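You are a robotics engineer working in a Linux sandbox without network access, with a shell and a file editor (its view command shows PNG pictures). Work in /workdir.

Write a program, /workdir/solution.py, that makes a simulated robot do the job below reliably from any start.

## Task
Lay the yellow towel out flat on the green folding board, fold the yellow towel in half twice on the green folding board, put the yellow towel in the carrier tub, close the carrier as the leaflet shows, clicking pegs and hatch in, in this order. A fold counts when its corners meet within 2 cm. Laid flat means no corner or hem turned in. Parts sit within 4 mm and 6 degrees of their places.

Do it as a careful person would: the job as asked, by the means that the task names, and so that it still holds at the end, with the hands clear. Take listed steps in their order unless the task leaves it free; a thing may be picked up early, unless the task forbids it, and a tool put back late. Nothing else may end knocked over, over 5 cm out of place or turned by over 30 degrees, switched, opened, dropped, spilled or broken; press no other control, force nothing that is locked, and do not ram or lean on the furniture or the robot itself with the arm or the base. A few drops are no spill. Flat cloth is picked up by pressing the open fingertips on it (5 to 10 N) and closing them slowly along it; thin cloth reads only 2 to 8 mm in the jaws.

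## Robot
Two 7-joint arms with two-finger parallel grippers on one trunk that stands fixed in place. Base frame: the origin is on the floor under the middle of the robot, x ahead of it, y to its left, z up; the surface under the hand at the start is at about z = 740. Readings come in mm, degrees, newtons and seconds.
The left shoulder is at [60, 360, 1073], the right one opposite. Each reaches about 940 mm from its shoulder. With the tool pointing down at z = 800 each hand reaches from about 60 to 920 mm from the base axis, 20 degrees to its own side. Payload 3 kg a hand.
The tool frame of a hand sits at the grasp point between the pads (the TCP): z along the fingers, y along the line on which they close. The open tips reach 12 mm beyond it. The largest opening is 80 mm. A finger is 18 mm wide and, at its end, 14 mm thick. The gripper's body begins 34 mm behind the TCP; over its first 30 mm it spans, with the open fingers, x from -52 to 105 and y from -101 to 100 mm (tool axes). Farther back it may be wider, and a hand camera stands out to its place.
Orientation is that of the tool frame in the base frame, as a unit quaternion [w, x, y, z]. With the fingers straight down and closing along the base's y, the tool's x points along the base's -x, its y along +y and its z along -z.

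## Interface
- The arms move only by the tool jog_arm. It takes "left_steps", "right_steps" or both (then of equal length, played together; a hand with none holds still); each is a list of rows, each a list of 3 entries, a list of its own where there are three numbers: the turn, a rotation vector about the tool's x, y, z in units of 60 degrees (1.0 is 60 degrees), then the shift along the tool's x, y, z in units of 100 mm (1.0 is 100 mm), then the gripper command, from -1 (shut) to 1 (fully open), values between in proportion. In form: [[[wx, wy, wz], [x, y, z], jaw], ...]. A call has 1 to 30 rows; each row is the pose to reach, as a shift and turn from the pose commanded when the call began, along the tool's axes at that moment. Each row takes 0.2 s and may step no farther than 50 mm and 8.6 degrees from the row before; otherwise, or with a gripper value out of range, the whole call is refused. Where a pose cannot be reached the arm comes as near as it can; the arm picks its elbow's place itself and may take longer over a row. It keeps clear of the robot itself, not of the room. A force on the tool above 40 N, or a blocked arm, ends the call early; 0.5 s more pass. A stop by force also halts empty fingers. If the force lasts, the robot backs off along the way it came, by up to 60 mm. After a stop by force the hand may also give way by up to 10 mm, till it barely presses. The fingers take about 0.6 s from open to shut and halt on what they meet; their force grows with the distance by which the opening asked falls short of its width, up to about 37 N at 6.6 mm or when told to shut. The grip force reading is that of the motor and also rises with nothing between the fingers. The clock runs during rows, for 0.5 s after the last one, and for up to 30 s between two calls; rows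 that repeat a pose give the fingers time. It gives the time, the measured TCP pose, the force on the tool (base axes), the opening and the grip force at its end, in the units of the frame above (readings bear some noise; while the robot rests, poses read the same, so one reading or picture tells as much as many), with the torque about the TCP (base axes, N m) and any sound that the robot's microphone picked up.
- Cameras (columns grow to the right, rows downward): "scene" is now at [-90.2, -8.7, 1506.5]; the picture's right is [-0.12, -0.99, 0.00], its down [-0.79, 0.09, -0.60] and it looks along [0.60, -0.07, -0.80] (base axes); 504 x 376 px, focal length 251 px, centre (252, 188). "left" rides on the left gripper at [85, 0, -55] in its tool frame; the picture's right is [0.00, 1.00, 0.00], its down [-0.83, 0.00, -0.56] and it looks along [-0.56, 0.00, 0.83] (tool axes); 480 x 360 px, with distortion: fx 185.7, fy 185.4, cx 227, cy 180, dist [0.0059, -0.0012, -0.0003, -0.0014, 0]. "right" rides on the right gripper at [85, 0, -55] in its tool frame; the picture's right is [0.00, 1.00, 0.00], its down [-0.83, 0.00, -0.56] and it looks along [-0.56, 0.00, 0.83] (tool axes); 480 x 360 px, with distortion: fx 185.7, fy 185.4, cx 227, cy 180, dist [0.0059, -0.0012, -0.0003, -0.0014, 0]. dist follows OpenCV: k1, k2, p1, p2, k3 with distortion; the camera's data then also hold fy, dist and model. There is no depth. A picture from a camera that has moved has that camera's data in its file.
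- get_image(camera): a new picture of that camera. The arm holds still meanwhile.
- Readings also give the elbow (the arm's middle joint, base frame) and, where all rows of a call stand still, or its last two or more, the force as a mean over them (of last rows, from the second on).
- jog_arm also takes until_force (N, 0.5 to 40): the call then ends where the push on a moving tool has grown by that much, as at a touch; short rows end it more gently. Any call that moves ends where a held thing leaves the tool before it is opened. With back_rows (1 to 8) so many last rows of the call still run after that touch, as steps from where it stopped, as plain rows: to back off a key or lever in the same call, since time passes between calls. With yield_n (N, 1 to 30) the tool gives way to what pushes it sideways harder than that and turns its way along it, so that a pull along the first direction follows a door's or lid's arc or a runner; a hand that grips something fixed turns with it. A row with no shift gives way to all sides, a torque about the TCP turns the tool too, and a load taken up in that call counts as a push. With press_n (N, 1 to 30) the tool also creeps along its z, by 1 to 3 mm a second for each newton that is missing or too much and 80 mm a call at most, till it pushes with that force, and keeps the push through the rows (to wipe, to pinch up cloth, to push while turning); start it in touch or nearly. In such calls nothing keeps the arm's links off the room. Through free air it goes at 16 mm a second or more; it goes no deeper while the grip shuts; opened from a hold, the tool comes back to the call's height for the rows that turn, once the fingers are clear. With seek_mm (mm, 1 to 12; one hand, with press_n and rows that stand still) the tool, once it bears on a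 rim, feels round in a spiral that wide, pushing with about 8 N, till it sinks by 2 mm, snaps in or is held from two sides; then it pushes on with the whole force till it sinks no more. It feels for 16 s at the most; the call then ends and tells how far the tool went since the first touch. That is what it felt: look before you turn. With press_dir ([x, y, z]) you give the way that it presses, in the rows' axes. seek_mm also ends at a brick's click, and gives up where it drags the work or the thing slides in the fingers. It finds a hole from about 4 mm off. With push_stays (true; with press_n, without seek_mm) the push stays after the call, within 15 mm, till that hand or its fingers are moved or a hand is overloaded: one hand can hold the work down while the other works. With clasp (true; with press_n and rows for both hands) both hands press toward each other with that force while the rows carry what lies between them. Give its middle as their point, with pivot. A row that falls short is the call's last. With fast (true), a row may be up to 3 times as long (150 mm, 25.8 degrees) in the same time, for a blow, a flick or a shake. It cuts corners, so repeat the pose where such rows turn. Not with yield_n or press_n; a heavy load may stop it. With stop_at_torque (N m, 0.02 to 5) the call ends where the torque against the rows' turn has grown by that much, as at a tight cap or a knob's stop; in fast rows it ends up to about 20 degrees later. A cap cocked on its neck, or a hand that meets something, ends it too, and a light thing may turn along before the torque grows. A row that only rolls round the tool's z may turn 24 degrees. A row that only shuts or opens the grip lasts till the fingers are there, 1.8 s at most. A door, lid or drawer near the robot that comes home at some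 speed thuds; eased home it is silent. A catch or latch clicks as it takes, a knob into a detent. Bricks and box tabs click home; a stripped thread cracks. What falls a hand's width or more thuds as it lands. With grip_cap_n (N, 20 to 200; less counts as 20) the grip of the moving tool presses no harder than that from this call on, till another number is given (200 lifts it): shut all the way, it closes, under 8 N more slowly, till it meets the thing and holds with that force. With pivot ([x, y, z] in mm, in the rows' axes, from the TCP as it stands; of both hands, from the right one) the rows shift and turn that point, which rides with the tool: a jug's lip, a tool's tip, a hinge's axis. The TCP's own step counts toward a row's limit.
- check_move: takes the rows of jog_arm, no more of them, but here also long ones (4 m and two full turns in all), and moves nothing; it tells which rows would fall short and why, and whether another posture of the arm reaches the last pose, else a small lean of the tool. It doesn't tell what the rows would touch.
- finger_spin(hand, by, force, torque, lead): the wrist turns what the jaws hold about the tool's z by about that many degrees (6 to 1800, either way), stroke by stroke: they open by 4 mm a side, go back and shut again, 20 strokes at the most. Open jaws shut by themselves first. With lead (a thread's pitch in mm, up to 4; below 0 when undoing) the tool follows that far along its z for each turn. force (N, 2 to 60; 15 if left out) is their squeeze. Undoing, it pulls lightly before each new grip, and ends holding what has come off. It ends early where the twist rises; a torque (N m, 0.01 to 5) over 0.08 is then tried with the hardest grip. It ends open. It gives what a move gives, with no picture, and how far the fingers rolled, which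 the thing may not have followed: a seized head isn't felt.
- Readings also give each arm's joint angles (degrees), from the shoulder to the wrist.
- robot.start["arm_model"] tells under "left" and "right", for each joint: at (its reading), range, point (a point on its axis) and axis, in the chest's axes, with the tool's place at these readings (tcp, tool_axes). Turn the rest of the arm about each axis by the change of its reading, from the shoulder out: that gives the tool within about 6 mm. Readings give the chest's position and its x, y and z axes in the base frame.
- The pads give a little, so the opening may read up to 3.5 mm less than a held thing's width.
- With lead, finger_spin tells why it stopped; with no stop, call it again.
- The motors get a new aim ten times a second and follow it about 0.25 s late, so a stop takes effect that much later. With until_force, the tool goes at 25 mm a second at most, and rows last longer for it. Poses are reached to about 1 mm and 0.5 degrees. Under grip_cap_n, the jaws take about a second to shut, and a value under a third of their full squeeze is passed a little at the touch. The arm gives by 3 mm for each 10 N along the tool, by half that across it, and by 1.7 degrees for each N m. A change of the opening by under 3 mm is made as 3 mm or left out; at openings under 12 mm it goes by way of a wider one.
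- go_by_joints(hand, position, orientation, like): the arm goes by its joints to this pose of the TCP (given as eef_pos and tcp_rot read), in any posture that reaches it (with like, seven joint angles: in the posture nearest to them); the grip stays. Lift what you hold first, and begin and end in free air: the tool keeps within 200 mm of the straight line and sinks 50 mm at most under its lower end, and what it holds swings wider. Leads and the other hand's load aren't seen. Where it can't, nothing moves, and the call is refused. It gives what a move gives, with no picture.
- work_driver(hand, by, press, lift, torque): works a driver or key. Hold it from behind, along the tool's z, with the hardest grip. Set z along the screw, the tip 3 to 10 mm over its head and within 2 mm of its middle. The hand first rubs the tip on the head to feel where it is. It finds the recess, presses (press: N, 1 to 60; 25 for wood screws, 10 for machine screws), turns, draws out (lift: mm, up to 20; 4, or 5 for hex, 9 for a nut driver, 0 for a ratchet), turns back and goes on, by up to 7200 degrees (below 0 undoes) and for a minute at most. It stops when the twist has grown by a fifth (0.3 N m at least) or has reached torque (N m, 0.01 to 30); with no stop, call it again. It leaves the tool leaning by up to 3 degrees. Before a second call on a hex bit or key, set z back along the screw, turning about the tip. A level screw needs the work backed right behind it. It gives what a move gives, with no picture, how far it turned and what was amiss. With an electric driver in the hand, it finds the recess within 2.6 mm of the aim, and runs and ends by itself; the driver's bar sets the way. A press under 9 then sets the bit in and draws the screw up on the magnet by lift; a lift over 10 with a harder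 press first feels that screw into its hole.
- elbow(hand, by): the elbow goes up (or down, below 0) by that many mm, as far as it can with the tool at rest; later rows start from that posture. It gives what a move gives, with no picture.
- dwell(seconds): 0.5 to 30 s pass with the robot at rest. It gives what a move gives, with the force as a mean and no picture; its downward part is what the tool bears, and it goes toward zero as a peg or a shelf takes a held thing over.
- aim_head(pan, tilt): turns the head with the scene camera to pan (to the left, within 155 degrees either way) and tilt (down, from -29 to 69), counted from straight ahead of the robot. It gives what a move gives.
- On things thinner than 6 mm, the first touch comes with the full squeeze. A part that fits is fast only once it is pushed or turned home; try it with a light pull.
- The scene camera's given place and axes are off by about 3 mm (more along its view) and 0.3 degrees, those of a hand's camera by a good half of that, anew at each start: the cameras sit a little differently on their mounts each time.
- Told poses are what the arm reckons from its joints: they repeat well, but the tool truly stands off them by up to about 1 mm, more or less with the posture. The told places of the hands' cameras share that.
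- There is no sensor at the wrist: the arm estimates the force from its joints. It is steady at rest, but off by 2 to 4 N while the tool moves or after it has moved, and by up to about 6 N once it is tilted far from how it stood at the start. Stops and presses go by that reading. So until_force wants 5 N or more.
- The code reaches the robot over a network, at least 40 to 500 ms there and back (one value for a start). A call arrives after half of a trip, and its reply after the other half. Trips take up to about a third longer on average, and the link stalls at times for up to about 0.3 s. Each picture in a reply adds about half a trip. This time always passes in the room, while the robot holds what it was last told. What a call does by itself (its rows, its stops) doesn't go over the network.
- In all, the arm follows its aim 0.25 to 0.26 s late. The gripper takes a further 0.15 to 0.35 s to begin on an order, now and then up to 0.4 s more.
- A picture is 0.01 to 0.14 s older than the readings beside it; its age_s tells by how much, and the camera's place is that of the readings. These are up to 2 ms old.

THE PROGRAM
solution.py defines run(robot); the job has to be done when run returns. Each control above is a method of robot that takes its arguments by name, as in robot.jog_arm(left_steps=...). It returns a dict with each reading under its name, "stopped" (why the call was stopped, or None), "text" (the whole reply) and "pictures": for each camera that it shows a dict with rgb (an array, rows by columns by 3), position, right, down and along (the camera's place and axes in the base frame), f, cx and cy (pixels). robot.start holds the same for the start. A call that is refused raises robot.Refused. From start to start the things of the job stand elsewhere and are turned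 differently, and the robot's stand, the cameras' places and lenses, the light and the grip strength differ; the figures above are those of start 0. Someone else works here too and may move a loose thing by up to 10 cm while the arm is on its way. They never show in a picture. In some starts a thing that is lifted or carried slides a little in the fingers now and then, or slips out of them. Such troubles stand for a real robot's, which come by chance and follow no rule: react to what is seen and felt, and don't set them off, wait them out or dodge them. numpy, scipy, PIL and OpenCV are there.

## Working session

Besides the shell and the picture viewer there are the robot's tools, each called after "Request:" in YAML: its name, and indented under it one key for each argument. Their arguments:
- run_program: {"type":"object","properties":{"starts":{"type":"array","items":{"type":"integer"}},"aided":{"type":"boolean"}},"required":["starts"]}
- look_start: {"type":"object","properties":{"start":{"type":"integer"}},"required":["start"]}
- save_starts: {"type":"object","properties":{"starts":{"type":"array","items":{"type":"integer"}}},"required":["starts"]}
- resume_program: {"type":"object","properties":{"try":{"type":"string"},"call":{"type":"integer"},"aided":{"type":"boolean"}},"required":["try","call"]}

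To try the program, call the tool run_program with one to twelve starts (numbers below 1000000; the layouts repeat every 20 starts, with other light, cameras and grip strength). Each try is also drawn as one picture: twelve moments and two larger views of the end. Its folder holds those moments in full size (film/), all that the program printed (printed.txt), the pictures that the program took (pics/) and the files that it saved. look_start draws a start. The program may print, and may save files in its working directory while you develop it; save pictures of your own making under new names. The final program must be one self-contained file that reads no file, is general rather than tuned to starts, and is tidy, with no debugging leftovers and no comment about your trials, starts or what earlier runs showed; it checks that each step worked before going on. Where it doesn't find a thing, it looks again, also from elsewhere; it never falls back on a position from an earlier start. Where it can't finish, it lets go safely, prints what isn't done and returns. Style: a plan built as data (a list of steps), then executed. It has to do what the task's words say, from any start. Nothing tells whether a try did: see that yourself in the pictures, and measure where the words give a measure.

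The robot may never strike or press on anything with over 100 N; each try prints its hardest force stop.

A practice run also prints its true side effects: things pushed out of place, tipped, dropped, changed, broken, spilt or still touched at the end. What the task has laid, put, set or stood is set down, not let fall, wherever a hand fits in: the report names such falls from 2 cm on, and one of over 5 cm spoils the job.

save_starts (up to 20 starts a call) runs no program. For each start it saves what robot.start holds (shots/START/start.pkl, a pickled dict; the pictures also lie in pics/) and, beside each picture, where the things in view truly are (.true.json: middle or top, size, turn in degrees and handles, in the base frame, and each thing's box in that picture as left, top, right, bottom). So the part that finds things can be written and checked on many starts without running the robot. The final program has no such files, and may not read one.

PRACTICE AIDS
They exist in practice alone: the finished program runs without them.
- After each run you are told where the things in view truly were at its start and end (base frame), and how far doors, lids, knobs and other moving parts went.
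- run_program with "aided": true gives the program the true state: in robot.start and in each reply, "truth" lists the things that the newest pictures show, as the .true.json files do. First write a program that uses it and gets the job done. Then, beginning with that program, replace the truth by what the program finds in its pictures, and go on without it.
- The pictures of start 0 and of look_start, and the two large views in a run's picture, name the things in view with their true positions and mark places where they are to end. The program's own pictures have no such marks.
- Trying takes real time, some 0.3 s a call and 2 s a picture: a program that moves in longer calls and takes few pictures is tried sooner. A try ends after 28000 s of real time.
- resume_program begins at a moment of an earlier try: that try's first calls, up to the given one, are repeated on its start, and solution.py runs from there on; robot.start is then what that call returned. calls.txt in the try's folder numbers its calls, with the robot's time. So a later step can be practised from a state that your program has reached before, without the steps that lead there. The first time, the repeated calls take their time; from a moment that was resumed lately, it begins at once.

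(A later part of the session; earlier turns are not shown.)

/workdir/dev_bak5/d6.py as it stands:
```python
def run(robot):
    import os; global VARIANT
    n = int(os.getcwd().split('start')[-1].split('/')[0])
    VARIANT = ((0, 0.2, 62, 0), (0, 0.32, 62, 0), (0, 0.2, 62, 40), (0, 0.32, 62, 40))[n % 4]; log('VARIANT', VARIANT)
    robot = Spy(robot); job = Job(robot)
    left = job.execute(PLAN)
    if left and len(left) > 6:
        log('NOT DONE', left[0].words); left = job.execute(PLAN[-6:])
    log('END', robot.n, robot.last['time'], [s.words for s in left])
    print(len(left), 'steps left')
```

View /workdir/v/a.png

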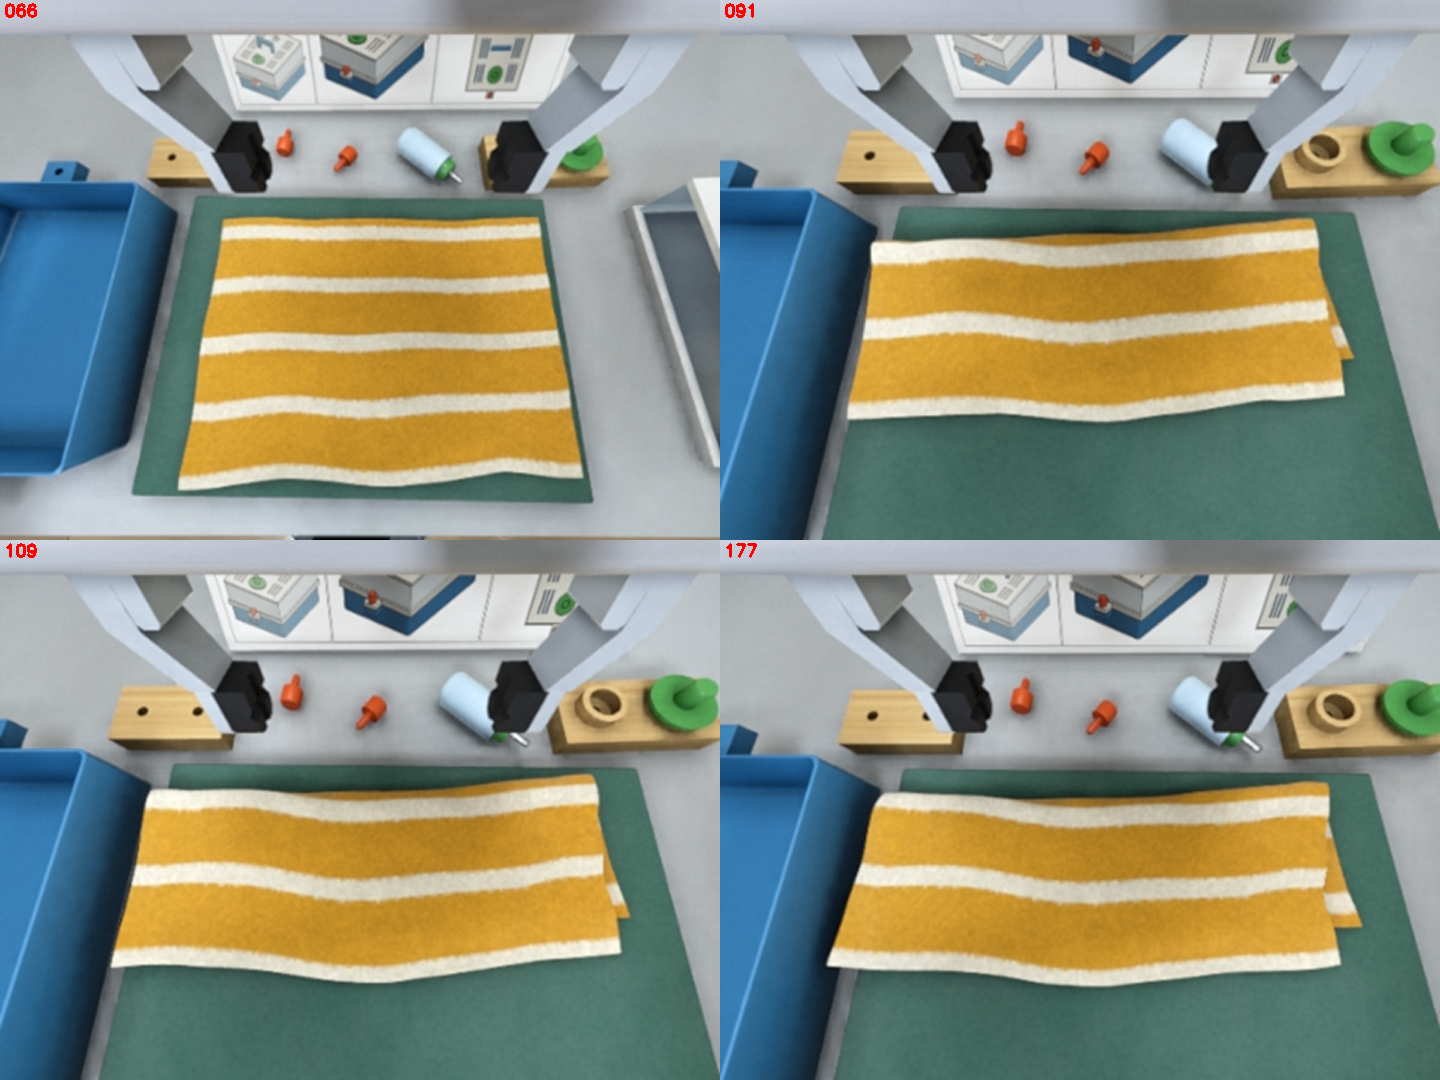

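```bash
cd /workdir/dev; wc -l p*.py; cat p6_towel.py
```

```text
    76 p0_head.py
    85 p1_geometry.py
   219 p2_camera.py
   128 p3_arm.py
   254 p4_robot.py
   278 p5_find.py
   480 p6_towel.py
   371 p7_parts.py
    85 p8_plan.py
  1976 total


# ---------------------------------------------------------------- the towel

LONG, WIDE, LAYER = 356.0, 258.0, 3.7
STRIPE, STRIPE_PITCH = 16.0, 60.0
WHITE_HEM, YELLOW_HEM = -5.0, 7.0
OVERHANGS, UPPER_LEFT = (15.0, 7.0), 13.0
BITE, WIDE_BITE, ALL_LAYERS = 62.0, 76.0, 11.0

End = collections.namedtuple('End', 'corner ahead inside')


def tip(points, direction):
    """The corner of a patch that juts out farthest in a direction."""
    depths = points @ direction
    return points[depths > depths.max() - 4].mean(0) + 2.5 * direction


class Outline:
    """The towel from above. Sides: near, right, far, left; corner i begins side i, counter-clockwise."""

    def __init__(self, picture, name, base, z):
        """name and base are the name and the frame of the dark thing on which the towel lies."""
        steps = np.arange(-320.0, 320.0)
        local = lattice(steps, steps, [z - base[2, 3]]).reshape(len(steps), len(steps), 3)
        grid = carry(base, local)
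        ground = picture.colour('green' if name == 'board' else 'blue')
        ground, yellow, red, warmth = (picture.sample(layer, grid) for layer in
                                       (ground, picture.colour('yellow'), picture.rgb[..., 0], picture.chroma @ [1, -1]))
        ground = (ground > 0.6) & (np.abs(local[..., :2]) < np.add(SHAPES[name][0][1][:2], 20)).all(-1)
        ground, core = (cv2.morphologyEx(mask.astype(np.uint8), cv2.MORPH_OPEN, np.ones((4, 4)))
                        for mask in (ground, yellow > 0.62))
        if min(core.sum(), ground.sum()) < 4000:
            raise Trouble(f'the towel is not to be seen on the {name}')
        ground = cv2.erode(cv2.fillConvexPoly(ground, cv2.convexHull(cv2.findNonZero(ground)), 1), np.ones((5, 5)))
        red = np.nan_to_num(red)
        red *= cv2.blur(core.astype(np.float32), (91, 91)) / (cv2.blur(red * core, (91, 91)) + 1e-3)
        beside = (cv2.dilate(core, np.ones((53, 1))) > 0) & (warmth > 0.09) & (np.abs(yellow - 0.36) > 0.09)
        cloth = (core > 0) | (red > 0.68) & (beside | (ground > 0))
        cloth = cv2.morphologyEx(cloth.astype(np.uint8), cv2.MORPH_OPEN, np.ones((3, 7)))
        _, labels = cv2.connectedComponents(cv2.morphologyEx(cloth, cv2.MORPH_CLOSE, np.ones((9, 7))))
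        mask = (labels == np.bincount(labels[core > 0]).argmax()).astype(np.uint8)
        rim = tuple(max(cv2.findContours(mask, cv2.RETR_EXTERNAL, cv2.CHAIN_APPROX_NONE)[0], key=len)[:, 0, ::-1].T)
        self.eye = picture.position
        self.points, self.yellow, self.rim = grid[mask > 0], core[mask > 0] > 0, grid[rim]
        self.hidden = (cv2.dilate(np.isnan(yellow).astype(np.uint8), np.ones((7, 7)))[rim] > 0).mean()
        shade = cv2.morphologyEx(cv2.blur(red, (5, 5)), cv2.MORPH_BLACKHAT, np.ones((1, 31)))
        shade = np.clip(shade - 0.08, 1e-6, None) * cv2.erode(mask, np.ones((15, 15)))
        self.ridge = np.tensordot(shade, grid, 2) / max(shade.sum(), 1e-9)
        yaw = heading(base[:, 0])
        yaw += wrap(cv2.minAreaRect(self.rim[:, :2].astype(np.float32))[2] - yaw, 90)
        self.normals = np.array([toward(yaw + 180 + 90 * side) for side in range(4)])
        self.ahead, self.left = self.normals[2:]
        self.diagonals = unit(self.normals + np.roll(self.normals, 1, 0))
        self.corners = np.array([tip(self.points, diagonal) for diagonal in self.diagonals])
        self.blunt = (self.points @ self.diagonals.T > (self.corners * self.diagonals).sum(1) - 20).sum(0) / 400
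        self.centre = at_height((self.rim @ self.normals.T).max(0) @ self.normals / 2, z)

    def lengths(self):
        return np.linalg.norm(np.roll(self.corners, -1, 0) - self.corners, axis=1)

    def along(self, side, share):
        return self.corners[side] * (1 - share) + self.corners[(side + 1) % 4] * share

    def raised(self, points, z):
        """Where points truly are if they lie at that height."""
        return self.eye + (points - self.eye) * (z - self.eye[2]) / (self.centre[2] - self.eye[2])

    def flap(self):
        """For a corner that is turned in: where it lies and where it belongs. None if there is none."""
        corner = self.blunt.argmax()
        neighbour, way = self.corners[3 - corner], self.normals[0 if corner < 2 else 2]
        offsets = self.rim - neighbour
        side = offsets[(np.abs(offsets @ way - 55) < 35) & (np.abs(offsets @ self.left) < 25)]
        slope = np.polyfit(side @ way, side @ self.left, 1)[0] if len(side) > 30 else 0
        proper = neighbour + WIDE * unit(way + slope * self.left)
        distances = np.linalg.norm(self.raised(self.rim, BOARD_TOP + 11) - proper, axis=1)
        if self.blunt[corner] < 1.7 or distances.min() < 22:
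            return None
        inward = unit(self.rim[distances < distances.min() + 6].mean(0) - proper)
        return proper + (2 * distances.min() - 14) * inward, proper

    def misplacement(self, side):
        """How the two corners of a side would have to move to make a true rectangle with the opposite side."""
        ends, across = self.corners[[side, side - 3]], self.corners[[side - 1, side - 2]]
        return across + (WIDE, LONG)[side % 2] * np.cross(unit(across[1] - across[0]), Z) - ends

    def end(self, end, hem, z):
        """The top layer at the left (0) or right (1) near corner, by its stripes; hem is where its first one begins.

        Gives its corner, and how far that lies ahead of and inside the layer under it.
        """
        out = self.normals[3 - 2 * end]
        depths, inside = self.points @ self.ahead, (self.corners[end] - self.points) @ out

        def matches(edge, chosen, depth):
            behind = depths[chosen] - edge
            return ((behind - hem) % STRIPE_PITCH < STRIPE) != self.yellow[chosen], (behind > 1) & (behind < depth)

        strip, near = (inside > 20) & (inside < 38), inside < 38
        edge = max(depths[strip].min() + np.arange(-6, 40, 0.5),
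                   key=lambda edge: np.logical_and(*matches(edge, strip, 90)).sum())
        agree, band = matches(edge, near, 33)
        columns = np.histogram(inside[near][agree & band], np.arange(-12, 39, 2))[0]
        top = 38 - 2 * np.clip(columns / 32 - 1, 0, 0.7).sum() / 0.7
        outer = 38 - band.sum() / 32
        corner = self.corners[end] + (edge - self.corners[end] @ self.ahead) * self.ahead - top * out
        corner, shown = self.raised(corner, z), edge - np.percentile(depths[near & self.yellow], 0.5) + 4
        hidden = 0.0 if depths[strip].max() - edge < WIDE / 2 + 10 else -26.0
        return End(corner, shown if shown > 0 else hidden, (self.corners[end] - corner) @ out - outer)


def arc(start, end, height, count):
    return [start + (end - start) * (1 - np.cos(angle)) / 2 + height * np.sin(angle) * Z
            for angle in np.linspace(0, np.pi, count + 1)[1:]]


def lay(start, way, drop, count):
    """Points along which hanging cloth is drawn out as it is lowered."""
    return [start + way * (share + np.sin(share * np.pi / 2)) / 2 - drop * share * Z
            for share in np.linspace(0, 1, count + 1)[1:]]


class Towel:
    """Smoothing, folding and stowing the towel."""

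    def __init__(self, hands, eyes):
        self.hands, self.eyes, self.things = hands, eyes, hands.things
        self.place = self.shape = self.ends = self.aim = None
        self.bite = BITE

    def look(self, layers, base='board', hands=HANDS, whole=True):
        """The outline from straight above, with nothing of it behind the fingers."""
        z = (BOARD_TOP if base == 'board' else TABLE + 4) + LAYER * layers
        for attempt in range(3):
            place, self.place = self.things[base][:3, 3] if self.place is None else self.place, None
            height = {1: 290, 2: 220, 4: 200}[layers] + 40 * attempt
            views = []
            for lean in (16, 23, 30):
                rotation = tool(0, lean - CAMERA_LEAN)
                eye = at_height(place, z + height) - 1.3 * height * np.tan(np.radians(lean - 14)) * X
                views.append(frame(eye - rotation @ CAMERA_AT, rotation))
            hand, number, angles = self.hands.choose(hands, [[view] for view in views], OPEN, np.arange(3) / 3)
            self.hands.travel(hand, views[number], angles, OPEN, alone=whole)
            picture = self.eyes.take(hand)
            self.eyes.find(picture, base)
            shape = self.shape = Outline(picture, base, self.things[base], z)
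            self.place = shape.centre
            log('SHAPE', shape.corners[:, :2].round().astype(int), 'len', shape.lengths().round().astype(int), 'blunt', shape.blunt, 'hid', shape.hidden * 100, 'area', len(shape.points) / 1000)
            self.eyes.robot.towel()
            if shape.hidden < 0.02 or not whole:
                return shape
        raise Trouble('the towel cannot be seen whole')

    def postures(self, hands, points, closing, opening, **options):
        """Choose the hand and how it faces for work along some points, with the jaws closing that way (or any)."""
        yaws = range(-135, 181, 45) if closing is None else heading(closing) + np.array([-90, 90])
        choices = lattice(yaws, (0, -12, 12, -24, 24))
        turns = [tool(yaw, lean) for yaw, lean in choices]
        courses = [[frame(point, rotation) for point in [points[0] + 45 * Z, *points]] for rotation in turns]
        hand, number, angles = self.hands.choose(hands, courses, opening, np.abs(choices[:, 1]) / 8)
        self.hands.travel(hand, courses[number][0], angles, opening, **options)
        return hand, turns[number]

    def press(self, poses, force):
        """Put the open fingertips on the cloth."""
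        if self.hands.through({hand: [shifted(pose, 4 * Z)] for hand, pose in poses.items()}, step=14):
            raise Trouble('something is in the way above the towel')
        self.hands.follow({hand: [(self.hands.pose(hand), self.hands.grip[hand])] * 6 for hand in poses}, press_n=force)

    def gather(self, paths, force):
        """Shut the jaws along the cloth; a stop on the way only means that the cloth gave."""
        for _ in range(5):
            if not self.hands.follow(paths, press_n=force):
                return
            widest = max(self.hands.opening(hand) for hand in paths)
            for hand, path in paths.items():
                path = [row for row in path if row[1] < widest - 1] or path[-3:]
                paths[hand] = [(shifted(pose, (self.hands.pose(hand) - path[0][0])[2, 3] * Z), opening)
                               for pose, opening in path]

    def pinch(self, poses, force):
        self.press(poses, force)
        openings = [*np.arange(self.hands.grip[next(iter(poses))] - 3.5, 0, -3.5), 0, 0, 0, 0]
        self.gather({hand: [(self.hands.pose(hand), opening) for opening in openings] for hand in poses}, force)

    def check_hold(self, hands, least):
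        if any(self.hands.opening(hand) < least for hand in hands):
            raise Trouble('the towel is not in the jaws')

    def sweep(self, ways):
        """Carry cloth through points, one row for each."""
        stopped = self.hands.follow({hand: [(frame(point, rotation), 0) for point in points]
                                     for hand, (points, rotation) in ways.items()})
        if stopped:
            raise Trouble(f'with the towel, the hand was {stopped}')

    def let_go(self, hands, openings, away=0.0):
        self.hands.jaws(hands, *openings)
        self.hands.through({hand: [shifted(self.hands.pose(hand), away + rise * Z) for rise in (30, 70)]
                            for hand in hands}, step=15)

    def drag(self, ways, opening, layers):
        """Slide the top layer under the fingertips; each way is a start, a shift and how the jaws lie."""
        poses, shifts = {}, {}
        for hands, (start, shift, closing) in ways.items():
            start = at_height(start, BOARD_TOP + layers * LAYER + TIP)
            hand, rotation = self.postures(hands, [start, start + shift], closing, opening, alone=len(ways) == 1)
            poses[hand], shifts[hand] = frame(start, rotation), shift
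        self.press(poses, 6)
        self.hands.through({hand: [shifted(self.hands.pose(hand), shifts[hand])] for hand in poses}, step=5, press_n=6)
        self.hands.through({hand: [shifted(self.hands.pose(hand), 45 * Z)] for hand in poses}, step=15)

    def pull(self, shape, side, shift):
        """Drag a side by its middle; the first part of the way only takes up slack."""
        out = shape.normals[side]
        log('PULL', side, shift)
        self.drag({HANDS: (shape.along(side, 0.5) - 14 * out, shift + 5 * out, np.cross(Z, out))}, OPEN, 1)

    def turn_out(self, point, proper):
        """Pinch a corner that is turned in and lay it in its place."""
        out = unit(proper - point)
        start = at_height(point + 12.5 * out, BOARD_TOP + 2 * LAYER + TIP)
        way = proper - point - 33 * out
        log('FLAP', point, proper)
        hand, rotation = self.postures(HANDS, [start, start + way + 10 * Z], out, 34)
        self.pinch({hand: frame(start, rotation)}, 6)
        start = self.hands.pose(hand)[:3, 3]
        if self.hands.opening(hand) > 1.2:
            rises = ((0, 25), (0.5, 55), (1, 10))
            self.hands.through({hand: [frame(start + share * way + rise * Z, rotation) for share, rise in rises]}, step=15)
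        self.let_go([hand], [40] * 4, 10 * out)

    def iron(self, shape, corner):
        """Stroke a corner outward just above the cloth, and press out the kink that the pinch has left."""
        out = shape.diagonals[corner]
        start, end = (at_height(shape.corners[corner] - inset * out, BOARD_TOP + LAYER + TIP + 2) for inset in (50, 15))
        hand, rotation = self.postures(HANDS, [start, end], np.cross(Z, out), 0)
        self.hands.through({hand: [frame(start, rotation)]}, step=10, until_force=6)
        self.hands.through({hand: [frame(end, rotation)]}, step=6)
        self.hands.jaws([hand], *[0] * 8, press_n=6)
        self.hands.through({hand: [shifted(self.hands.pose(hand), 45 * Z)]}, step=15, opening=12)

    def smooth(self, shape, short):
        """Draw out the rucks across a side that falls short of its length, toward the end that they are nearer."""
        side = short.argmax()
        end = max((side - 1) % 4, (side + 1) % 4, key=lambda end: (shape.ridge - shape.centre) @ shape.normals[end])
        if short[side - 2] > 18:
            return self.pull(shape, end, min(shape.misplacement(end), key=np.linalg.norm))
        end = max((side - 1) % 4, (side + 1) % 4, key=lambda end: self.lag(shape, side, end))
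        corner = end if end == (side + 1) % 4 else side
        log('CORNER', corner, end, short[side])
        self.drag({HANDS: (shape.corners[corner] - 36 * shape.diagonals[corner],
                           short[side] * shape.normals[end], None)}, 8, 1)

    def lag(self, shape, side, end):
        """How far the corner between a side and an end lags behind the rest of that end."""
        corner = end if end == (side + 1) % 4 else side
        return np.percentile(shape.rim @ shape.normals[end], 96) - shape.corners[corner] @ shape.normals[end]

    def lay_flat(self):
        pinched = set()
        for _ in range(12):
            shape = self.look(1)
            flap, short = shape.flap(), np.array([LONG, WIDE, LONG, WIDE]) - shape.lengths()
            local = carry(np.linalg.inv(self.things['board']), shape.corners)[:, :2]
            room = np.array(SHAPES['board'][0][1][:2])
            inward = np.clip(-room - local.min(0), 0, None) - np.clip(local.max(0) - room, 0, None)
            if flap:
                self.turn_out(*flap)
                pinched.add(shape.blunt.argmax())
            elif pinched:
                self.iron(shape, pinched.pop())
            elif short.max() > 9:
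                self.smooth(shape, short)
            elif np.abs(inward).max() > 10:
                shift = self.things['board'][:3, :2] @ inward
                self.pull(shape, (shape.normals @ shift).argmax(), shift)
            else:
                return
        raise Trouble('the towel does not come to lie flat')

    def end_poses(self, edge, inward, rotation, layers, wide, most):
        """The closing of a grasp over an edge: the inner finger pins the stack, the outer one shoves from the board."""
        thick, side = layers * LAYER + 0.2, np.sign(rotation[:, 1] @ inward)
        inner = at_height(edge + (wide - 9) * inward, BOARD_TOP + thick)
        rows = []
        for opening in [*np.arange(wide, 0, -3.5), 0, 0, 0]:
            gap = max(opening, 16 + 2 * layers)
            rolled = turn(np.cross(inward, Z), min(most, np.degrees(np.arcsin(thick / (gap + 14))))) @ rotation
            rows.append((frame(inner - rolled @ [0, side * gap / 2, TIP], rolled), opening))
        return rows

    def take_edge(self, hands, edge, inward, layers, wide, most, sequels):
        """Grasp all layers at an edge; sequels gives, for a way of facing, the courses that the hand may take next."""
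        choices = []
        for lean, side in lattice((0, -8, 8), (-90, 90)):
            rotation = tool(heading(inward) + side, lean)
            rows = self.end_poses(edge, inward, rotation, layers, wide, most)
            grasp = [shifted(rows[at][0], lift * Z) for at, lift in ((0, 50), (0, 4), (-1, 4))]
            choices += [([*grasp, *sequel], abs(lean) / 5, rows, rotation) for sequel in sequels(rotation)]
        courses, prices, _, _ = zip(*choices)
        hand, number, angles = self.hands.choose(hands, courses, 40, np.array(prices))
        course, _, rows, rotation = choices[number]
        self.hands.travel(hand, course[0], angles, wide)
        self.press({hand: rows[0][0]}, 7)
        sunk = (self.hands.pose(hand) - rows[0][0])[2, 3] * Z
        self.gather({hand: [(shifted(pose, sunk), opening) for pose, opening in rows[1:]]}, 7)
        self.check_hold([hand], 1.5 * layers)
        return hand, rotation, course[3:]

    def fold_once(self):
        """Lift the towel by its long middle line with both hands, and lay the two hanging halves down together."""
        shape = self.shape
        board, ahead, left = self.things['board'], shape.ahead, shape.left
        points = {LEFT: shape.along(3, 0.5) - 28 * left, RIGHT: shape.along(1, 0.5) + 28 * left}
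        points = {hand: at_height(point, BOARD_TOP + LAYER + TIP) for hand, point in points.items()}
        move = at_height(carry(board, [np.clip(550 - board[0, 3], 40, 100), 24, 0]) - shape.centre, 0)
        turns = {hand: self.postures([hand], [point, point + move + 6 * Z], ahead, 44, alone=False)[1]
                 for hand, point in points.items()}
        self.pinch({hand: frame(point, turns[hand]) for hand, point in points.items()}, 7)
        self.check_hold(HANDS, 3)
        ways = {}
        for hand, point in points.items():
            start = self.hands.pose(hand)[:3, 3]
            top = at_height(point + move - 138 * ahead + 1.5 * SIDE[hand] * left, BOARD_TOP + TIP + 142)
            touched = top + 35 * ahead - 29 * Z
            ways[hand] = ([*np.linspace(start, start + 142 * Z, 8)[1:], *np.linspace(start + 142 * Z, top, 7)[1:],
                           *np.linspace(top, touched, 5)[1:], *lay(touched, 110 * ahead, 103, 14)], turns[hand])
        self.sweep(ways)
        self.let_go(HANDS, (12, 24, 36, 36, 36))
        self.place = shape.centre + move - WIDE / 4 * ahead

    def even_up(self):
        """Slide the corners of the upper layer onto those of the lower one.

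        The upper layer will be the inner one of the next fold and come out too long; half of that is shared out now.
        """
        for attempt in range(6):
            shape = self.look(2)
            ends = self.ends = [shape.end(end, WHITE_HEM, BOARD_TOP + z) for end, z in enumerate((18, 9.5))]
            log('LAYERS', *[x for end in ends for x in (end.corner[:2], end.ahead, end.inside)])
            if shape.lengths()[[1, 3]].max() > 0.75 * WIDE:
                raise Trouble('the towel has not been folded')
            aheads = [-end.ahead * (abs(end.ahead) > 9) if end.ahead or attempt else overhang
                      for end, overhang in zip(ends, OVERHANGS)]
            across = 0 if abs(ends[1].ahead) > 9 else UPPER_LEFT - ends[1].inside
            if abs(across) < 4 and not any(aheads):
                return
            self.drag({(hand,): (end.corner + 30 * shape.ahead - 26 * SIDE[hand] * shape.left,
                                 1.08 * (across * shape.left + ahead * shape.ahead), shape.ahead)
                       for hand, end, ahead in zip(HANDS, ends, aheads)}, 16, 2)
        raise Trouble('the corners of the first fold do not meet')

    def right_edge(self):
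        """Where the once-folded towel is taken for the second fold."""
        corner = self.ends[1].corner - self.ends[1].inside * self.shape.left
        return corner + 56 * unit(at_height(self.shape.corners[2] - corner, 0))

    def in_the_way(self):
        """The things that the hand would meet when it takes the right end."""
        rows = self.end_poses(self.right_edge(), self.shape.left, tool(heading(self.shape.ahead)), 2, 60, 13)
        balls = posed(hand_balls(40), [pose for pose, _ in rows])
        return [name for name, pose in self.things.items() if name != 'board'
                and clearance(balls, [box(pose, *corners) for corners in SHAPES[kind_of(name)]]).min() < 8]

    def fold_twice(self):
        """Take both layers at the right end, and lay that end on the left one."""
        hands, (left, right), edge = self.hands, self.ends, self.right_edge()
        inward = unit(at_height(left.corner - right.corner, 0))
        ahead = np.cross(inward, Z)
        self.aim = left.corner - left.ahead / 2 * ahead - UPPER_LEFT * inward
        goal = at_height(self.aim + 52 * ahead - 50 * inward, BOARD_TOP + 36)
        log('AIM', left.corner[:2], left.ahead, self.aim[:2])
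        hand, rotation, _ = self.take_edge([RIGHT], edge, inward, 2, 60, 13, lambda rotation: [[frame(goal, rotation)]])
        start = hands.pose(hand)[:3, 3] + 18 * Z
        hands.move(hand, frame(start, rotation), step=5)
        self.check_hold([hand], 5)
        self.sweep({hand: (arc(start, goal, 108, 24), rotation)})
        self.let_go([hand], (20, 35, 45, 45, 45))
        self.place = self.aim + WIDE / 4 * ahead - LONG / 4 * inward

    def match_corners(self):
        """See that the top corner lies on the others, and slide it there if it does not."""
        for attempt in range(5):
            shape = self.look(4)
            excess = np.abs(shape.lengths() - np.tile([LONG, WIDE], 2) / 2).max()
            if excess > 45:
                raise Trouble('the towel has not been folded twice')
            top = shape.end(0, YELLOW_HEM, BOARD_TOP + 22)
            self.aim = self.aim + max(top.inside - UPPER_LEFT - (self.aim - top.corner) @ shape.left, 0) * shape.left
            miss = at_height(self.aim - top.corner, 0)
            log('TOP', *top, 'miss', miss)
            moved_whole = np.linalg.norm(miss) > 35 and excess < 20
            if moved_whole or np.linalg.norm(miss) < 6 + attempt:
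                return
            self.drag({HANDS: (top.corner + 40 * shape.ahead - 36 * shape.left, miss + 2 * unit(miss), shape.ahead)}, 16, 4)
        raise Trouble('the corners of the second fold do not meet')

    def stow(self):
        """Take all layers near their open corner, and draw the hanging towel out on the floor of the tub."""
        hands, tub = self.hands, self.eyes.look('tub')
        shape = self.look(4)
        inward, edge = shape.ahead, shape.along(0, 0.28)
        edge = edge + ((shape.rim - edge)[np.abs((shape.rim - edge) @ shape.left) < 12] @ inward).min() * inward
        edge = shape.raised(edge, BOARD_TOP + 12)
        held = at_height(edge + (self.bite - 18) * inward, TABLE + 37)
        hang = ((shape.corners - held) @ inward).max() + 8
        lifted = held + 0.5 * hang * inward + (hang + 90) * Z

        def sequels(rotation):
            for spin in (-90, 90):
                quarter = turn(Z, heading(tub[:, 0]) + spin - heading(inward))
                middle = tub[:3, 3] + quarter @ shape.left * (shape.left @ (held - shape.centre) - 10)
                end = at_height(middle - 24 * quarter @ inward, held[2])
                top = at_height(middle + 67 * quarter @ inward, TABLE + TIP + 22 + hang)
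                yield [frame(lifted, rotation), frame(top + 60 * Z, quarter @ rotation), frame(end + 50 * Z, quarter @ rotation)]

        hand, rotation, course = self.take_edge(HANDS, edge, inward, 4, self.bite, 20, sequels)
        if hands.opening(hand) < ALL_LAYERS and self.bite < WIDE_BITE:
            self.bite = WIDE_BITE
            raise Trouble('a layer is missing from the jaws')
        lifted, top, end = (shifted(pose, -lift * Z) for pose, lift in zip(course, (0, 60, 50)))
        log('STOW', hang, top[:3, 3], end[:3, 3], hand, hands.opening(hand)); self.snap(hand, 'shut')
        start = hands.pose(hand)[:3, 3]
        hands.move(hand, *(frame(start + (lifted[:3, 3] - start) * [along, along, up], rotation)
                           for along, up in ((0.05, 0.13), (0.43, 0.4), (0.8, 0.65), (1, 1))), step=12, within=15)
        self.check_hold([hand], 5)
        hands.move(hand, shifted(top, 60 * Z), step=20, hold=3, within=15)
        change = self.eyes.shift_of('tub')
        log('SHIFT', change[:2, 3])
        top, end = change @ top, change @ end
        hands.move(hand, shifted(top, 60 * Z), top, step=12, within=15)
        first, last = top[:3, 3], end[:3, 3]
        touched = first + 0.25 * at_height(last - first, 0) - 0.2 * hang * Z
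        points = [*np.linspace(first, touched, 6)[1:], *lay(touched, at_height(last - touched, 0), (touched - last)[2], 14)]
        self.sweep({hand: (points, end[:3, :3])})
        self.snap(hand, 'laid')
        back = unit(at_height(first - last, 0))
        hands.follow({hand: [(shifted(end, back * (opening - 12) / 4), opening) for opening in (25, 35, 45, 50, 50, 50)]})
        self.let_go([hand], [50])
        self.snap(hand, 'free')
        self.place = self.things['tub'][:3, 3]

    def snap(self, hand, tag):
        self.eyes.robot.get_image(camera=hand); log('SNAP', tag); self.eyes.robot.towel()

    def tuck_in(self):
        """See that nothing of the towel lies on the rim of the tub, and push in what does."""
        *half, rim = SHAPES['tub'][0][1]
        inside = np.array([half[0] - 8, half[1] - 8, rim])
        for _ in range(4):
            shape = self.look(4, 'tub')
            tub = self.things['tub']
            local = carry(np.linalg.inv(tub), shape.raised(shape.points[shape.yellow], TABLE + rim))
            over = (local - np.clip(local, -inside, inside)) * [1, 1, 0]
            depths = np.linalg.norm(over, axis=1)
            log('INTUB', np.abs(local[:, :2]).max(0))
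            if (depths > 0).sum() < 60:
                return
            if (depths > 0).mean() > 0.5:
                break
            out, middle = tub[:3, :3] @ unit(over.mean(0)), carry(tub, local[depths > 0].mean(0)) + (TIP + 5) * Z
            start, end = middle + (depths.max() + 16) * out, middle - (depths.max() / 2 + 36) * out
            hand, rotation = self.postures(HANDS, [start, end], np.cross(Z, out), 16)
            self.hands.through({hand: [frame(start, rotation), frame(end, rotation)]}, step=8, until_force=8)
            self.hands.through({hand: [shifted(self.hands.pose(hand), 45 * Z)]}, step=15)
        raise Trouble('the towel does not lie in the tub')

    def release(self):
        """Lower what cloth a hand still holds, and open it."""
        hands = self.hands
        shut = [hand for hand in hands.free() if hands.grip[hand] < 10]
        holding = [hand for hand in shut if hands.opening(hand) > 1.2]
        if holding:
            hands.through({hand: [shifted(hands.pose(hand), min(BOARD_TOP + 36 - hands.pose(hand)[2, 3], 0) * Z)]
                           for hand in holding}, step=6, until_force=8)
        if shut:
            self.let_go(shut, (15, 30, 40, 40))
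```

```bash
cd /workdir/dev; cat p8_plan.py; cat devtail.py; cat d6.py
```

```text
# ---------------------------------------------------------------- the job

# back: how many steps earlier the work is taken up again after trouble.
Step = collections.namedtuple('Step', 'words worker action arguments back', defaults=((), 0))

PLAN = [
    Step('find the things', 'eyes', 'take_stock'),
    Step('lay the towel out flat on the board', 'towel', 'lay_flat'),
    Step('fold the towel in half', 'towel', 'fold_once', back=1),
    Step('bring the corners of the first fold together', 'towel', 'even_up', back=2),
    Step('make room for the second fold', 'job', 'make_room'),
    Step('fold the towel in half again', 'towel', 'fold_twice', back=2),
    Step('bring the corners of the second fold together', 'towel', 'match_corners'),
    Step('put the towel in the tub', 'towel', 'stow'),
    Step('see that the towel lies in the tub', 'towel', 'tuck_in', back=1),
    Step('set the cover on the tub', 'parts', 'place', ('cover',)),
    Step('click the near peg in', 'parts', 'click_in', ('peg near',)),
    Step('click the far peg in', 'parts', 'click_in', ('peg far',)),
    Step('click the hatch in', 'parts', 'click_in', ('hatch',)),
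    Step('stand the bottle in the cover', 'parts', 'place', ('bottle',)),
    Step('take the hands away', 'job', 'retire'),
]
TRIES = 4


class Job:
    """Works through a plan, trying a step again after trouble."""

    def __init__(self, robot):
        self.hands = Hands(robot)
        self.eyes = Eyes(robot, self.hands)
        self.towel, self.parts, self.job = Towel(self.hands, self.eyes), Parts(self.hands, self.eyes), self

    def make_room(self):
        for _ in range(3):
            self.eyes.look('cover')
            movable = [name for name in self.towel.in_the_way() if name in HOMES]
            if not movable:
                return
            self.eyes.look(movable[0])
            self.parts.put_aside(movable[0], -self.towel.shape.left)

    def retire(self):
        for hand in HANDS:
            self.hands.park(hand)

    def attempt(self, action, *arguments):
        """Run an action; tells what went wrong, if anything did."""
        try:
            action(*arguments)
        except Exception as setback:
            log('TROUBLE', repr(setback), '' if isinstance(setback, Trouble) else traceback.format_exc()[-600:])
            return str(setback) or repr(setback)
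        return None

    def recover(self):
        """Set down what is held, and leave the hands open and off the things."""
        for action in (self.parts.put_back, self.towel.release, self.hands.lift_off):
            self.attempt(action)

    def execute(self, plan):
        """Gives the steps that are not done."""
        failures, number = collections.Counter(), 0
        while number < len(plan):
            step = plan[number]
            log('==', step.words, self.hands.robot.n)
            trouble = self.attempt(getattr(getattr(self, step.worker), step.action), *step.arguments)
            if trouble is None:
                number += 1
                continue
            print(f'Could not {step.words}: {trouble}.')
            self.recover()
            failures[number] += 1
            if failures[number] == TRIES:
                self.attempt(self.retire)
                break
            number -= step.back
        return plan[number:]


def run(robot):
    left = Job(robot).execute(PLAN)
    print('Not done: ' + '; '.join(step.words for step in left) + '.' if left else 'The job is done.')


# ================================================================ development only
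import pickle, time, traceback, builtins
def log(*a):
    with open('log.txt', 'a') as f:
        f.write(' '.join(np.array2string(x, precision=1, suppress_small=True, max_line_width=300, separator=',').replace(' ', '').replace('\n', '') if isinstance(x, np.ndarray) else f'{x:.1f}' if isinstance(x, float) else str(x) for x in a) + '\n')
class Spy:
    def __init__(s, robot):
        s.r, s.start, s.Refused, s.n, s.last, s.truth = robot, robot.start, robot.Refused, 0, robot.start, robot.start.get('truth')
    def __getattr__(s, name):
        def call(**kw):
            s.n += 1
            try:
                r = getattr(s.r, name)(**kw)
            except s.Refused as e:
                log(f'#{s.n}', name, 'REFUSED', str(e)[:200], np.round(kw.get('like', 0)).astype(int)); raise
            if name == 'get_image':
                if 'truth' in r: s.truth = r['truth']
                p = dict(r['pictures'][kw['camera']]); p['rgb'] = cv2.imencode('.png', p['rgb'])[1]
                pickle.dump(dict(cam=kw['camera'], pic=p, truth=r.get('truth'), reading={k: v for k, v in s.last.items() if k not in ('pictures', 'truth', 'text')}), open(f'shot{s.n:03d}.pkl', 'wb'))
                log(f'#{s.n} picture', kw['camera'])
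            elif 'time' in r:
                s.last = r
                hs = [kw['hand']] if 'hand' in kw else [h for h in HANDS if h + '_steps' in kw]
                extra = {k: v for k, v in kw.items() if k not in ('left_steps', 'right_steps', 'hand', 'position', 'orientation', 'like')}
                for h in hs:
                    log(f'#{s.n} t{r["time"]:.0f}', name[:3], h[0], np.array(r[h + '_eef_pos']), 'F', np.array(r[h + '_contact_force']).round().astype(int), 'op', r[h + '_opening'], 'g', round(r[h + '_gripper_force']), 'J', np.round(r[h + '_joint angles']).astype(int), ('like %s' % np.round(kw['like']).astype(int).tolist()) if 'like' in kw and np.abs(np.array(kw['like']) - r[h + '_joint angles']).max() > 8 else '', extra or '')
                for l in r['text'].split('\n'):
                    if not l.startswith(('left_', 'right_', 'chest', 'head', 'time', 'left joints', 'right joints', 'truth', 'stops so far')): log('    |', l[:260])
            return r
        return call
    def true(s, name):
        t = [x for x in s.truth or [] if x['name'] == name]
        t = [x for x in t if 'centre' in x] or [dict(x, centre=x['top']) for x in t]
        return t or [x for x in s.start.get('truth') or [] if x['name'] == name and 'centre' in x]
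    def towel(s):
        t = [x for x in s.truth or [] if x['name'] == 'yellow towel' and 'own_corners' in x]
        if t:
            C = np.array(t[0]['own_corners']); d = lambda i, j: round(float(np.linalg.norm((C[i] - C[j])[:2])), 1)
            g = max(d(i, j) for i in range(4) for j in range(4)); I = lambda v: v.round().astype(int)
            if g < 80: log('   TRUE4 BL', I(C[1]), 'TL', I(C[2] - C[1]), 'TR', I(C[3] - C[1]), 'BR', I(C[0] - C[1]), 'GAP', g)
            elif d(1, 2) < 80: log('   TRUE2 B', I(C[[1, 0], :2]), 'T-B', I((C[[2, 3]] - C[[1, 0]])[:, :2]))
            else: log('   TRUE1', I(C[[2, 3, 0, 1], :2]), 'z', C[2, 2], t[0]['top_z'], t[0]['lies_open'] * 100)
MODEL = {'left': {'at': [4.62, 5.75, 3.71, 122.81, -0.43, 51.37, 8.68], 'range': [[-164.0, 164.0], [-99.0, 99.0], [-164.0, 164.0], [6.0, 174.0], [-164.0, 164.0], [-33.0, 179.0], [-209.0, 119.0]], 'point': [[60.0, 360.0, 0.0], [60.0, 360.0, 0.0], [91.6, 357.4, 314.4], [172.8, 345.5, 306.2], [520.6, 293.5, 131.4], [520.6, 293.5, 131.4], [607.8, 280.3, 24.5]], 'axis': [[0.0, 0.0, -1.0], [0.0806, 0.9967, 0.0], [-0.0999, 0.0081, -0.995], [0.1447, 0.9895, -0.0065], [-0.7732, 0.1172, 0.6232], [0.1494, 0.9888, -0.0006], [-0.0013, 0.0008, 1.0]], 'slides': [False, False, False, False, False, False, False], 'tcp': [607.9, 280.2, -75.5], 'tool_axes': [[-1.0, -0.0015, -0.0013], [-0.0015, 1.0, -0.0008], [0.0013, -0.0008, -1.0]]}, 'right': {'at': [15.6, 4.52, 5.15, 116.25, -0.47, 59.26, 20.98], 'range': [[-164.0, 164.0], [-99.0, 99.0], [-164.0, 164.0], [6.0, 174.0], [-164.0, 164.0], [-33.0, 179.0], [-209.0, 119.0]], 'point': [[60.0, -360.0, 0.0], [60.0, -360.0, 0.0], [84.0, -353.3, 315.0], [160.9, -324.1, 308.6], [508.6, -191.5, 183.1], [508.6, -191.5, 183.1], [590.8, -160.0, 76.1]], 'axis': [[0.0, 0.0, 1.0],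 [-0.2689, 0.9632, 0.0], [0.0758, 0.0212, 0.9969], [-0.3541, 0.9352, 0.0071], [0.8025, 0.3077, -0.5113], [-0.358, 0.9337, 0.0], [-0.0001, -0.0001, -1.0]], 'slides': [False, False, False, False, False, False, False], 'tcp': [590.8, -160.0, -23.9], 'tool_axes': [[-1.0, 0.0, 0.0001], [0.0, 1.0, -0.0001], [-0.0001, -0.0001, -1.0]]}}
def resumed(robot):
    """Hands etc. for a resumed try; things from the truth."""
    robot = Spy(robot)
    r = robot.dwell(seconds=0.5); robot.start = dict(r, arm_model=MODEL)
    H = Hands(robot); E = Eyes(robot, H)
    for h in HANDS: H.grip[h] = min(80, max(0, round(H.opening(h))))
    return robot, H, E, Towel(H, E), Parts(H, E)
NAMES = {'cover': 'carrier cover', 'tub': 'carrier tub', 'peg': 'cover peg', 'hatch': 'feeding hatch', 'bottle': 'drinking bottle'}
def report(robot, H, *names):
    for n in names:
        log('   TRUE', n, *[np.round(t['centre']).astype(int) for t in robot.true(NAMES[kind_of(n)])])
def run(robot):
    robot = Spy(robot); job = Job(robot)
    left = job.execute(PLAN)
    if left and len(left) > 6:
        log('NOT DONE', left[0].words); left = job.execute(PLAN[-6:])
    log('END', robot.n, robot.last['time'], [s.words for s in left])
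    print(len(left), 'steps left')
```

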